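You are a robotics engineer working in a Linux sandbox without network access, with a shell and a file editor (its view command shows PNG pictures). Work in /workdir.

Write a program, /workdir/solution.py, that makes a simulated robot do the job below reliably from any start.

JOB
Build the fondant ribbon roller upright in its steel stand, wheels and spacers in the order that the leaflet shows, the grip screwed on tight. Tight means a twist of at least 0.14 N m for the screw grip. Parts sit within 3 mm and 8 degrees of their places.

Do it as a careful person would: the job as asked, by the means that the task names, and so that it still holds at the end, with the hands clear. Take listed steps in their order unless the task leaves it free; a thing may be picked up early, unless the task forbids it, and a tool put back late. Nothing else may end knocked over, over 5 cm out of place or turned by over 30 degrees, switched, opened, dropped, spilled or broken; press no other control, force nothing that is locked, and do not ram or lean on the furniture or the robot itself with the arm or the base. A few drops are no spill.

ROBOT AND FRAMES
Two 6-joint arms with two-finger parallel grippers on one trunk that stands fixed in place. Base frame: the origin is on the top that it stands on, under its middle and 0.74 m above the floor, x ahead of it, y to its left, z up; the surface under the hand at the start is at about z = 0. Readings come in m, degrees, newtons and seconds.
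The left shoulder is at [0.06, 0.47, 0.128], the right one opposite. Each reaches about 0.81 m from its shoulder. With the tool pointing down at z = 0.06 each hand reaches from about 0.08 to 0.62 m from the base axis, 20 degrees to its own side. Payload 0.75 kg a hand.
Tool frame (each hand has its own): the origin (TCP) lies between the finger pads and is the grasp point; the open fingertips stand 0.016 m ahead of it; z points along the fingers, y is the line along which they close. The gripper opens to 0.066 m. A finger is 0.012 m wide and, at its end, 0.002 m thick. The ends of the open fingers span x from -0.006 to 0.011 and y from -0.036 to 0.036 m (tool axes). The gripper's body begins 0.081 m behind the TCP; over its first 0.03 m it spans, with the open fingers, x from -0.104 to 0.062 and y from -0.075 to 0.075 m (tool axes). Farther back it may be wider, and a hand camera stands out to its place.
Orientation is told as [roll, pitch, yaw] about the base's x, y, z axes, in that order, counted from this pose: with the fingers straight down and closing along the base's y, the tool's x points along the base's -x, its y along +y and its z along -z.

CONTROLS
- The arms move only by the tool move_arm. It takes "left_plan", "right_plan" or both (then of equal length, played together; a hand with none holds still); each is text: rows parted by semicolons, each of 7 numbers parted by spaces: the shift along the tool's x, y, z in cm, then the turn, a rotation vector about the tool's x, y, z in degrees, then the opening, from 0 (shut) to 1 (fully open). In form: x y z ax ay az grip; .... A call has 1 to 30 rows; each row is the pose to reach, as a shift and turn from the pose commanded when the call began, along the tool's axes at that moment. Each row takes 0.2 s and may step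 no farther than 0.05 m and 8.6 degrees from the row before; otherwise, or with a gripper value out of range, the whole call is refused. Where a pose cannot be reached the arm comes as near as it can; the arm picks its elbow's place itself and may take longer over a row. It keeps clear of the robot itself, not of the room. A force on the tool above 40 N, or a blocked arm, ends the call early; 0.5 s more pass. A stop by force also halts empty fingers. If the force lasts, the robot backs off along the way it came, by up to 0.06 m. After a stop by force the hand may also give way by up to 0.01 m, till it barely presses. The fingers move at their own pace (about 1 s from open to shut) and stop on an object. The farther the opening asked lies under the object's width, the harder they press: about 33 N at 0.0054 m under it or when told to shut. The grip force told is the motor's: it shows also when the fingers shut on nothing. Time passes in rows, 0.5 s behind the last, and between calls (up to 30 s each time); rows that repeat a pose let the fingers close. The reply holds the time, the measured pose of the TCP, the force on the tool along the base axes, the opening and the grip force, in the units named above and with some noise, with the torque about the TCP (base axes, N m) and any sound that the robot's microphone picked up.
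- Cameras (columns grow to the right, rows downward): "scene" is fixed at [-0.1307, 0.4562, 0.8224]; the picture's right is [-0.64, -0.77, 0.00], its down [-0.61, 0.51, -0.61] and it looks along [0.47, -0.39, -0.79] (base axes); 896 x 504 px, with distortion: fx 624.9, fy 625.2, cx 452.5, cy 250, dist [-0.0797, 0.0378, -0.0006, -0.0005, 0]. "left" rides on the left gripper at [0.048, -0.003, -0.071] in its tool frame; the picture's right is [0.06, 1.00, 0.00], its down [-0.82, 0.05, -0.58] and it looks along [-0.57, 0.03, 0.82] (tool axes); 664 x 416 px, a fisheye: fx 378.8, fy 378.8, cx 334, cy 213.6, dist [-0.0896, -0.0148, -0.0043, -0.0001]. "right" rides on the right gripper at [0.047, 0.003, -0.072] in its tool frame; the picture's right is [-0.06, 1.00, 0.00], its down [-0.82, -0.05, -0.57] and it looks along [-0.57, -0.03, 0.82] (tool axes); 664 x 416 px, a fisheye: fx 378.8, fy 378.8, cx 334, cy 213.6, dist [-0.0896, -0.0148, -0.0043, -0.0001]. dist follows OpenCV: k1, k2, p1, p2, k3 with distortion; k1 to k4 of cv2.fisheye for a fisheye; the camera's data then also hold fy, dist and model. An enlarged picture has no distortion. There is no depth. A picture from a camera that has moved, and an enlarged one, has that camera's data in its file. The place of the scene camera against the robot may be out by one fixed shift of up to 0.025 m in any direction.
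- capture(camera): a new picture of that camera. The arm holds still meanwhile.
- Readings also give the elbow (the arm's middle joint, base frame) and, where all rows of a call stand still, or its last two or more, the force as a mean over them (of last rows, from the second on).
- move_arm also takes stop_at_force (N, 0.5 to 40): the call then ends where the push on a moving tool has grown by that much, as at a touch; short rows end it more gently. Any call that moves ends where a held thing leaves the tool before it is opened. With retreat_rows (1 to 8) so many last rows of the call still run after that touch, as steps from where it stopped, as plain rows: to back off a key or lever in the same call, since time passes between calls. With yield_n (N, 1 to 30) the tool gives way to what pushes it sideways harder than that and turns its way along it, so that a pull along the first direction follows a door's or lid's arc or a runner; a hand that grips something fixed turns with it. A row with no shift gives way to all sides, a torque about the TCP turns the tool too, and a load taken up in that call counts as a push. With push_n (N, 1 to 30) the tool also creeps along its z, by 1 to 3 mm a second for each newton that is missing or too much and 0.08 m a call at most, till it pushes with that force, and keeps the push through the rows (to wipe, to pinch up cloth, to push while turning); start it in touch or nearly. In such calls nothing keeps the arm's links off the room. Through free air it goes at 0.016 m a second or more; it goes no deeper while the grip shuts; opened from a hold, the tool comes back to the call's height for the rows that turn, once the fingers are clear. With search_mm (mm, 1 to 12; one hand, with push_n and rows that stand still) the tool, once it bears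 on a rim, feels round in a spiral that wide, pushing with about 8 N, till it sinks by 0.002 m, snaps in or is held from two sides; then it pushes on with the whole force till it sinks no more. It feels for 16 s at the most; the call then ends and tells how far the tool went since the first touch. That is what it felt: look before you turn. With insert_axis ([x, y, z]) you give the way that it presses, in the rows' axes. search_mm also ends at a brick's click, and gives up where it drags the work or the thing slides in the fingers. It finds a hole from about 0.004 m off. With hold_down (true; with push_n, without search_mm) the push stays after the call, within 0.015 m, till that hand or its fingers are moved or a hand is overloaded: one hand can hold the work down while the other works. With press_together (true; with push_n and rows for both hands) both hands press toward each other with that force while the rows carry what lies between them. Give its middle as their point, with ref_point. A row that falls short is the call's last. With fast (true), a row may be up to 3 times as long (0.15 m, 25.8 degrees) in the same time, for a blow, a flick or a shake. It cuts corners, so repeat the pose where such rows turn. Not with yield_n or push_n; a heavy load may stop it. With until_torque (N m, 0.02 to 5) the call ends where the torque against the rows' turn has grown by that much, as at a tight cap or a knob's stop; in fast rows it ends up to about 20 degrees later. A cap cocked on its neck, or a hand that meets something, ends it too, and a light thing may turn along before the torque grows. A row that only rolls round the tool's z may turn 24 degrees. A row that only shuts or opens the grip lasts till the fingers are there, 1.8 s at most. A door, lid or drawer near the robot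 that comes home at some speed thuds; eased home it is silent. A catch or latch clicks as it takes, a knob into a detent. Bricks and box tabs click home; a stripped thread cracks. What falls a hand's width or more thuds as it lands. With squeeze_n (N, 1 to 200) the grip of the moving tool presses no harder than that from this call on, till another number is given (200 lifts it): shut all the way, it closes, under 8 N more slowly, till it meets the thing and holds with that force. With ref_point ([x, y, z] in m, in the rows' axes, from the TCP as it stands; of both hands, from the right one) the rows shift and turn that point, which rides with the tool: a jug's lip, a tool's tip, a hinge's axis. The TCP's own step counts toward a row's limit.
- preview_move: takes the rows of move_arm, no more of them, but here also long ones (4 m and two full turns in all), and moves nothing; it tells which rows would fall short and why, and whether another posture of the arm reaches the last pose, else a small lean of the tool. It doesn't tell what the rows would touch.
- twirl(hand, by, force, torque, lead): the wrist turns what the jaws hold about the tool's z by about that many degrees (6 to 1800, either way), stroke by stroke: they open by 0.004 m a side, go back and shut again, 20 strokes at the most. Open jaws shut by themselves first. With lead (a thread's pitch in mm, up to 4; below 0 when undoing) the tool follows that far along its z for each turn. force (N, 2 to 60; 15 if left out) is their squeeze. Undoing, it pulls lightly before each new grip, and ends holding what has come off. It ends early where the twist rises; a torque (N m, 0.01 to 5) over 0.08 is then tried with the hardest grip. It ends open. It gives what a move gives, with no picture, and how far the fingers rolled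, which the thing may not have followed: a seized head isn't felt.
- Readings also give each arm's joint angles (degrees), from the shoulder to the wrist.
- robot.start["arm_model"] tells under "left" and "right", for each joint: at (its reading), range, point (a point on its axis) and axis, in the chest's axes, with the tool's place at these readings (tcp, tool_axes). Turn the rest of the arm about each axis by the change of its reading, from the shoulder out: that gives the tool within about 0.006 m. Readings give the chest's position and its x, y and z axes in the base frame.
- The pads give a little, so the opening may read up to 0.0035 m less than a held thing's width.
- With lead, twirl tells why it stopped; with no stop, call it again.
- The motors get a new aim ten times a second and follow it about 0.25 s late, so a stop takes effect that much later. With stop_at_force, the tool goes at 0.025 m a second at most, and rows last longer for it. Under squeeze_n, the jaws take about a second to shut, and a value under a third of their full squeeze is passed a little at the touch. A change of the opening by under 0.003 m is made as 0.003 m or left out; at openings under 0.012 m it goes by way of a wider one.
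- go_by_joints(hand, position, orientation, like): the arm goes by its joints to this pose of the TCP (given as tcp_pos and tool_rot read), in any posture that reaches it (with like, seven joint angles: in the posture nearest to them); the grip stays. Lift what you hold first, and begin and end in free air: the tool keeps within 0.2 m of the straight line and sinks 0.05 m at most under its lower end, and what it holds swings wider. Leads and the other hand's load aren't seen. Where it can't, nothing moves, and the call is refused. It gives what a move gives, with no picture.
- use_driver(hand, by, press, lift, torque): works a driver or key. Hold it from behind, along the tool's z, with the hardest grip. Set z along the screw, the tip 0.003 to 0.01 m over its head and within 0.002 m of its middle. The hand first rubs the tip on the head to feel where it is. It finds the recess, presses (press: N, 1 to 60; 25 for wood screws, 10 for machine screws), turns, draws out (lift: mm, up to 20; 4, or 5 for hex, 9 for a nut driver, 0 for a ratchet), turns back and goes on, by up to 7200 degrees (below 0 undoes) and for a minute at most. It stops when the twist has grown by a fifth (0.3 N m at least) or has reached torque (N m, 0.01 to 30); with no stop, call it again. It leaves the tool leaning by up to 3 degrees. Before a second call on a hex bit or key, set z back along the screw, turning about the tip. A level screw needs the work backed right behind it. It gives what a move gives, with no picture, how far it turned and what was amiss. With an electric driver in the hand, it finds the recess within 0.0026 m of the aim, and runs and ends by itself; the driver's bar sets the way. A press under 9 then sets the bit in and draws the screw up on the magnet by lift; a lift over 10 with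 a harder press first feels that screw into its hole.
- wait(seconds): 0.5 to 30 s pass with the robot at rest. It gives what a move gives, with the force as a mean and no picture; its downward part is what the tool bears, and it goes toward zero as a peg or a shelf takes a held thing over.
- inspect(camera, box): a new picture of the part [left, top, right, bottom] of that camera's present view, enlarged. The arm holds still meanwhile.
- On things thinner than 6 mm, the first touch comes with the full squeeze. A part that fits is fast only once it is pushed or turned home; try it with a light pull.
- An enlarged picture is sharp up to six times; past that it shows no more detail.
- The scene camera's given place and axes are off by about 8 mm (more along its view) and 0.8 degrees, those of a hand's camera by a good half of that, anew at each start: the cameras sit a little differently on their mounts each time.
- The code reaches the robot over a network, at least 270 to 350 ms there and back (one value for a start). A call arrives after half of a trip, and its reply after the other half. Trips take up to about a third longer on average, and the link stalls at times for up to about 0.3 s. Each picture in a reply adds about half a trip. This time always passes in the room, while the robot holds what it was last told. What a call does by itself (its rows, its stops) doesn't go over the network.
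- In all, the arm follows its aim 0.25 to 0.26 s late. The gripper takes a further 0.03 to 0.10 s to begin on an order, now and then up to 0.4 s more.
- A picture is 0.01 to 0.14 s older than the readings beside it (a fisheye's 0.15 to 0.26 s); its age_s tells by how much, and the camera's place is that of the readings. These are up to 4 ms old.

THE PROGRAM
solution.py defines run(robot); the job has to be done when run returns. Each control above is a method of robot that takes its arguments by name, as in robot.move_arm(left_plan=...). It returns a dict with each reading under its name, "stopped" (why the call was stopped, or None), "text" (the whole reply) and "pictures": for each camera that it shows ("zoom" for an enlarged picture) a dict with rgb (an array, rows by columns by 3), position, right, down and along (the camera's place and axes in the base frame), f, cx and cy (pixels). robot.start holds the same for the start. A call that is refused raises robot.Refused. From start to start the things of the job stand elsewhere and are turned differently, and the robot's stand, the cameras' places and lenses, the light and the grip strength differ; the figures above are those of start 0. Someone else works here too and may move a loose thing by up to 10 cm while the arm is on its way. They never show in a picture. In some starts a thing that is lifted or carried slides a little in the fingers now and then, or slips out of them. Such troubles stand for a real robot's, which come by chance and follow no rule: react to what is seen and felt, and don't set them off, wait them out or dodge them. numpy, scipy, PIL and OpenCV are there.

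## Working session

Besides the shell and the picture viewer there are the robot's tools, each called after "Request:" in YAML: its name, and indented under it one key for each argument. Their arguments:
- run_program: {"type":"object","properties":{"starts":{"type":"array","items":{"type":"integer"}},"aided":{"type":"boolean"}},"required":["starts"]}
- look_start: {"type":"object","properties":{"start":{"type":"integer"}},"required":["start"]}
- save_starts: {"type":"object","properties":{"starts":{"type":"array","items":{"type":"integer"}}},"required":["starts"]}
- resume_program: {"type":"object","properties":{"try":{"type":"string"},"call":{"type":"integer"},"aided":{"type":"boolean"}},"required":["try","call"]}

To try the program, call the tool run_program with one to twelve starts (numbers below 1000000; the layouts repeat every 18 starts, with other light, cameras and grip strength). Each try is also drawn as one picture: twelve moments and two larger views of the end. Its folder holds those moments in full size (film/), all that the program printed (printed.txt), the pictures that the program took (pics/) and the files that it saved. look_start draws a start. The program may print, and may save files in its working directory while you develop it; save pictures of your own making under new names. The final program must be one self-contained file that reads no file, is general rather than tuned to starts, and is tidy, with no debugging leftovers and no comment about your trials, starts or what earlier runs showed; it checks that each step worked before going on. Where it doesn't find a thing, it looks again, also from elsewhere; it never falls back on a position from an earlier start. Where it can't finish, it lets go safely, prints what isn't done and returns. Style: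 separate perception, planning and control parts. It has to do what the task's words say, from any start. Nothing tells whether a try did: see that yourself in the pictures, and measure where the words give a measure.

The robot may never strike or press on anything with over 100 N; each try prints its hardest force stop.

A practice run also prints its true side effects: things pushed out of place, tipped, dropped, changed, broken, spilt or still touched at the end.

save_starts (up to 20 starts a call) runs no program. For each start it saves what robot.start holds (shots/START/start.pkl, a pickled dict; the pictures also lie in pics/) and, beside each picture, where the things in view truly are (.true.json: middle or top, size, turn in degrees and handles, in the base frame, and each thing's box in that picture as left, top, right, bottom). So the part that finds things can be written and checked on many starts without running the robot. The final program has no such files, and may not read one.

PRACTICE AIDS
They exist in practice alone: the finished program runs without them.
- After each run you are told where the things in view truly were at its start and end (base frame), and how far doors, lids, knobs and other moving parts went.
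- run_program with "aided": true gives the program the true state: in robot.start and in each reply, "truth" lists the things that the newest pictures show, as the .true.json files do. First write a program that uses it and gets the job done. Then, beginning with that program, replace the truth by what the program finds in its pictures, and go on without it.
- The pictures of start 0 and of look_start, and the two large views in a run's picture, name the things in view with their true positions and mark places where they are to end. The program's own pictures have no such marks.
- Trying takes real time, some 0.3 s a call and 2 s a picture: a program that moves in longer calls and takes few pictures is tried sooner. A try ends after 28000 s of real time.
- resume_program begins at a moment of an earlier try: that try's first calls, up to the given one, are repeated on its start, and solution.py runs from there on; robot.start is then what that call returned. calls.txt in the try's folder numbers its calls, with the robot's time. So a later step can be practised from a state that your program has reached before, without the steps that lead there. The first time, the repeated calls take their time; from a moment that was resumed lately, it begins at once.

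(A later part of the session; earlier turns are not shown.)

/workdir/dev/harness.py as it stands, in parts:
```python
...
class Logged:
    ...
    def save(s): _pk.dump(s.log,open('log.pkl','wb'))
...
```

```bash
cd /workdir && for s in 2030 3018 2031 2023; do echo "== $s"; ls runs/023_start$s/pics | grep png | sed 's/.png//' | tr '\n' ' '; echo; done
```

```text
== 2030
000_left 000_right 000_scene 009_left 011_left 016_right 018_right 021_right 023_right 026_right 028_right 031_right 033_right 036_right 038_right 041_right 043_right 047_left 050_left 053_left 055_left 058_left 060_left 063_left 065_left 068_left 070_left 073_left 085_left 086_zoom 088_left 089_zoom 095_left 097_left 101_left 103_left 115_left 117_left 123_left 128_left 130_left 142_left 144_left 147_left 152_left 154_left 161_left 163_left 168_left 173_left 175_left 185_left 187_left 190_left 195_left 197_left 204_left 206_left 210_left 214_left 217_left 227_left 230_left 233_left 237_left 239_left 246_left 248_left 252_left 256_left 259_left 265_left 267_left 271_left 275_left 277_left 286_left 288_left 291_left 295_left 297_left 308_left 310_left 316_left 320_left 322_left 333_left 335_left 340_left 344_left 347_right 357_right 364_right 372_right 380_left 385_left 387_left 389_left 391_left 393_left 395_left 397_left 399_left 401_left 404_left 406_left 408_left 411_right 413_right 415_right 417_right 419_right 421_right 423_right 426_right 428_right 430_right 432_right 434_right 437_left 448_left 450_left 524_left 
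== 3018
000_left 000_right 000_scene 008_left 010_left 015_right 017_right 020_right 022_right 025_right 027_right 030_right 032_right 035_right 037_right 040_right 042_right 046_left 049_left 052_left 054_left 057_left 059_left 062_left 064_left 067_left 069_left 073_right 083_right 090_right 101_right 102_zoom 104_right 105_zoom 113_right 115_right 118_right 121_right 135_right 137_right 143_right 147_right 150_right 162_right 164_right 169_right 174_right 176_right 184_right 186_right 190_right 194_right 198_left 208_left 210_left 213_left 217_left 222_right 230_right 232_right 235_right 239_right 243_left 249_left 251_left 255_left 259_left 262_right 270_right 272_right 275_right 279_right 283_left 289_left 291_left 294_left 300_left 303_right 314_right 316_right 320_right 324_right 328_left 336_left 338_left 343_left 347_left 351_right 362_right 364_right 369_right 372_right 374_right 390_right 396_right 400_right 402_right 404_right 407_right 409_right 411_right 413_right 415_right 417_right 419_right 421_right 423_right 426_left 428_left 431_left 433_left 435_left 437_left 439_left 441_left 443_left 445_left 447_left 449_left 454_right 467_right 474_right 482_right 484_right 559_right 
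== 2031
000_left 000_right 000_scene 008_left 010_left 015_right 017_right 020_right 022_right 025_right 027_right 030_right 032_right 035_right 037_right 040_right 042_right 046_left 049_left 052_left 054_left 057_left 059_left 062_left 064_left 067_left 069_left 072_left 082_left 083_zoom 086_left 087_zoom 098_left 102_left 105_left 109_right 124_right 126_right 132_right 138_right 142_left 155_left 157_left 167_left 171_left 173_left 179_left 185_left 188_right 202_right 204_right 210_right 214_right 219_left 233_left 235_left 240_left 245_left 248_right 257_right 259_right 265_right 270_right 273_left 283_left 285_left 289_left 293_left 297_right 309_right 311_right 314_right 319_right 322_left 334_left 336_left 339_left 343_left 347_right 356_right 358_right 362_right 366_right 370_left 378_left 380_left 385_left 389_left 393_right 401_right 403_right 408_right 412_right 414_right 424_right 431_right 438_right 447_left 455_left 457_left 527_left 
== 2023
000_left 000_right 000_scene 008_left 010_left 015_right 017_right 020_right 022_right 025_right 027_right 030_right 032_right 035_right 037_right 040_right 042_right 046_left 049_left 052_left 054_left 057_left 059_left 062_left 064_left 067_left 069_left 072_left 085_left 086_zoom 088_left 089_zoom 097_left 099_left 103_left 105_left 116_left 118_left 126_left 130_left 133_left 139_left 142_left 146_left 150_left 153_left 165_left 167_left 172_left 177_left 179_left 196_left 198_left 204_left 208_left 210_left 220_left 222_left 228_left 232_left 234_left 242_left 244_left 248_left 253_left 255_left 267_left 269_left 272_left 276_left 278_left 290_left 292_left 295_left 299_left 302_left 308_left 310_left 317_left 322_left 324_left 334_left 336_left 339_left 344_left 346_left 355_left 357_left 366_left 370_left 372_left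 389_left 396_left 404_left 410_left 425_left 427_left 507_left 
```

```bash
cd /workdir && export OMP_NUM_THREADS=1 OPENBLAS_NUM_THREADS=1 && python - <<'E'
import glob, numpy as np, cv2
from PIL import Image
rows=[('023_start2030',['347','357','364','372','380','437']),('023_start3018',['374','390','396','400','454','467']),('023_start2031',['155','157','167','171','173','179'])]
ims=[]
for run,ks in rows:
    for k in ks:
        f=glob.glob(f'/workdir/runs/{run}/pics/{k}_*.png')[0]
        im=cv2.resize(np.array(Image.open(f).convert('RGB')),(415,260)); cv2.putText(im,run[-4:]+' '+f.split('/')[-1][:-4],(3,16),0,.6,(255,0,0),2); ims.append(im)
Image.fromarray(np.vstack([np.hstack(ims[i:i+3]) for i in range(0,len(ims),3)])).save('/tmp/o.png')
E
```

```text
(no output)
```

View /tmp/o.png

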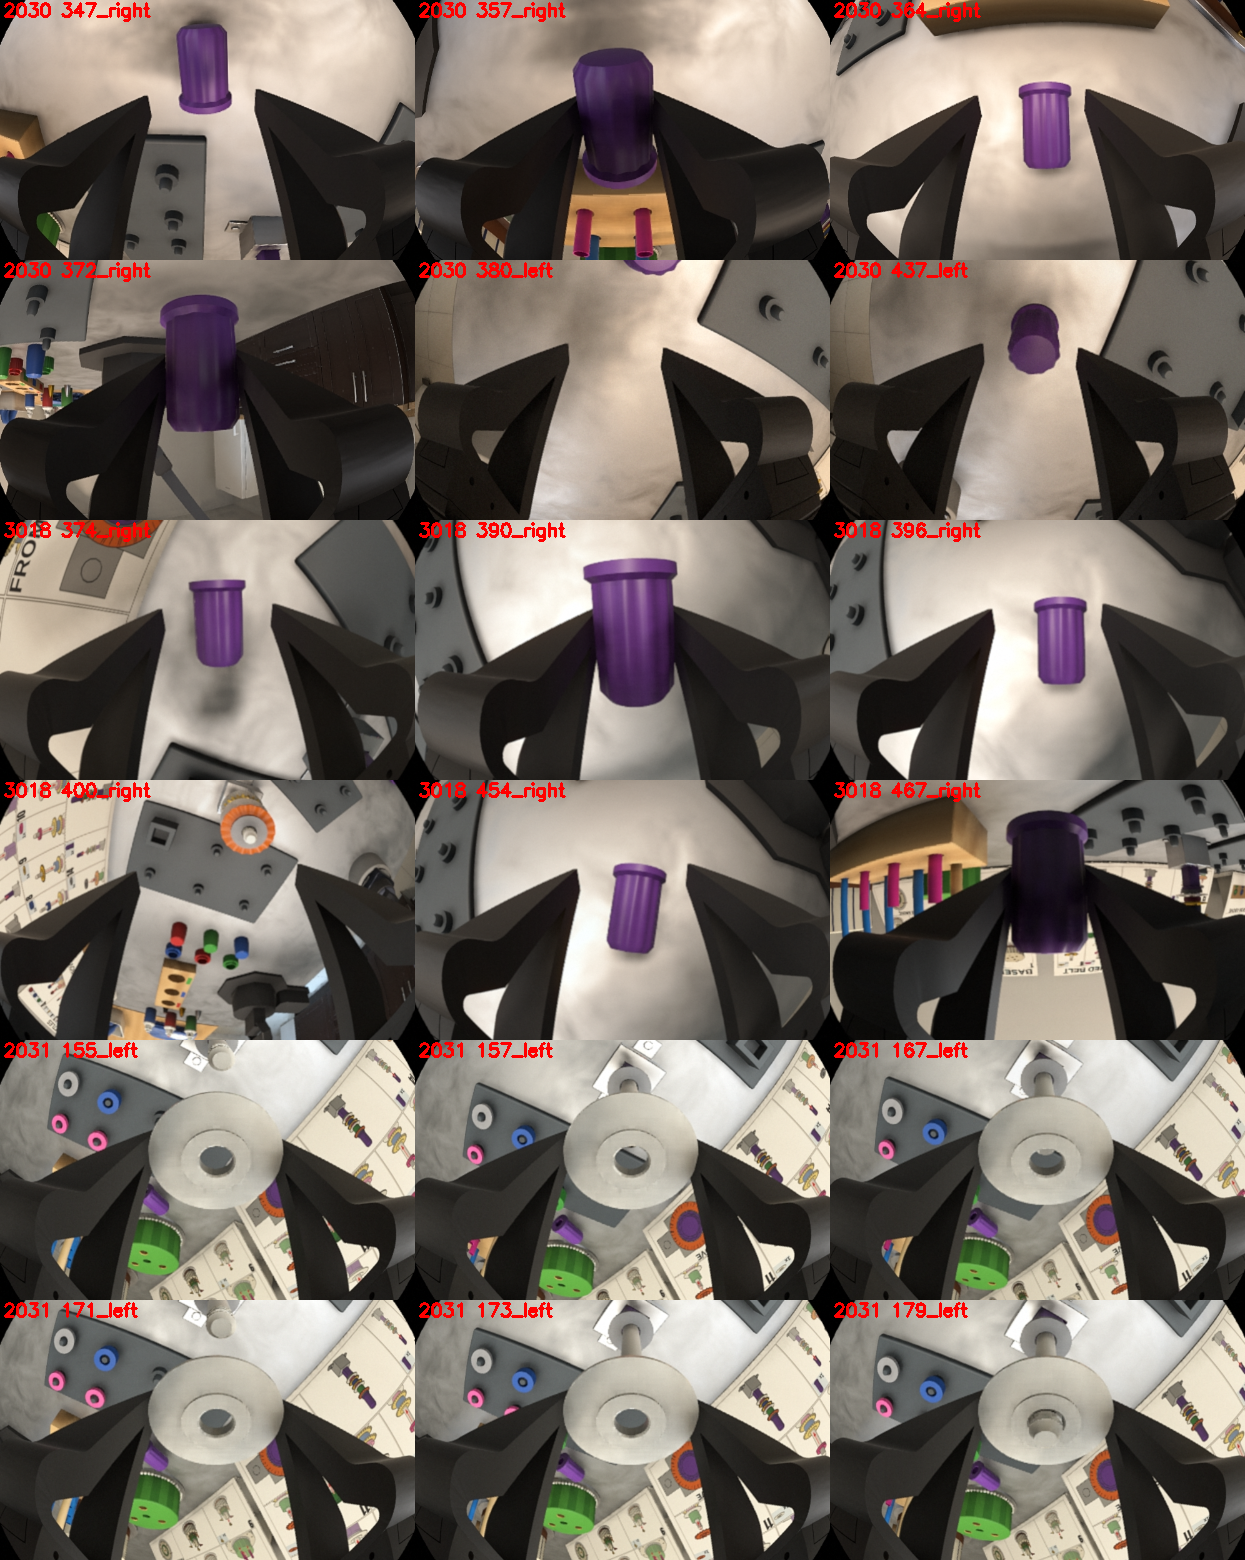

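```bash
cd /workdir && python - <<'E'
import glob, numpy as np, cv2
from PIL import Image
ims=[]
for d in sorted(glob.glob('/workdir/runs/023_*')):
    f=sorted(glob.glob(d+'/film/*.png'))[-1]
    im=np.array(Image.open(f).convert('RGB')); h,w=im.shape[:2]
    c=im[int(.25*h):int(.75*h), int(.40*w):int(.68*w)]
    c=cv2.resize(c,(360,360),interpolation=cv2.INTER_CUBIC); cv2.putText(c,d[-4:],(3,18),0,.7,(255,0,0),2); ims.append(c)
print(h,w)
Image.fromarray(np.vstack([np.hstack(ims[:5]),np.hstack(ims[5:])])).save('/tmp/o.png')
E
cmp solution.py final_v2.py && cmp solution.py runs/023_start2023/solution.py && echo same
```

```text
400 640
same
```

View /tmp/o.png

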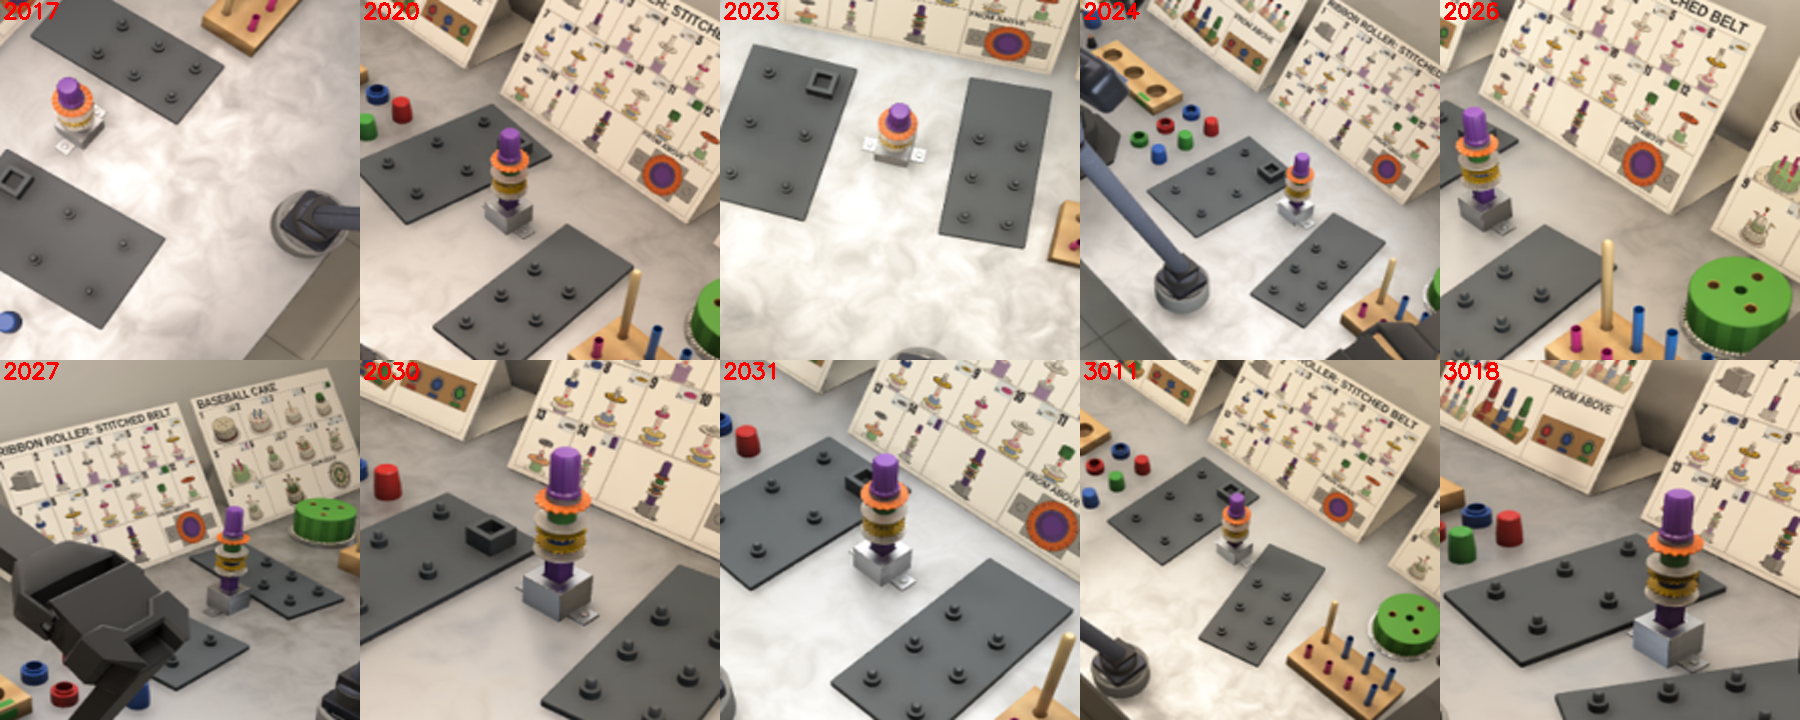

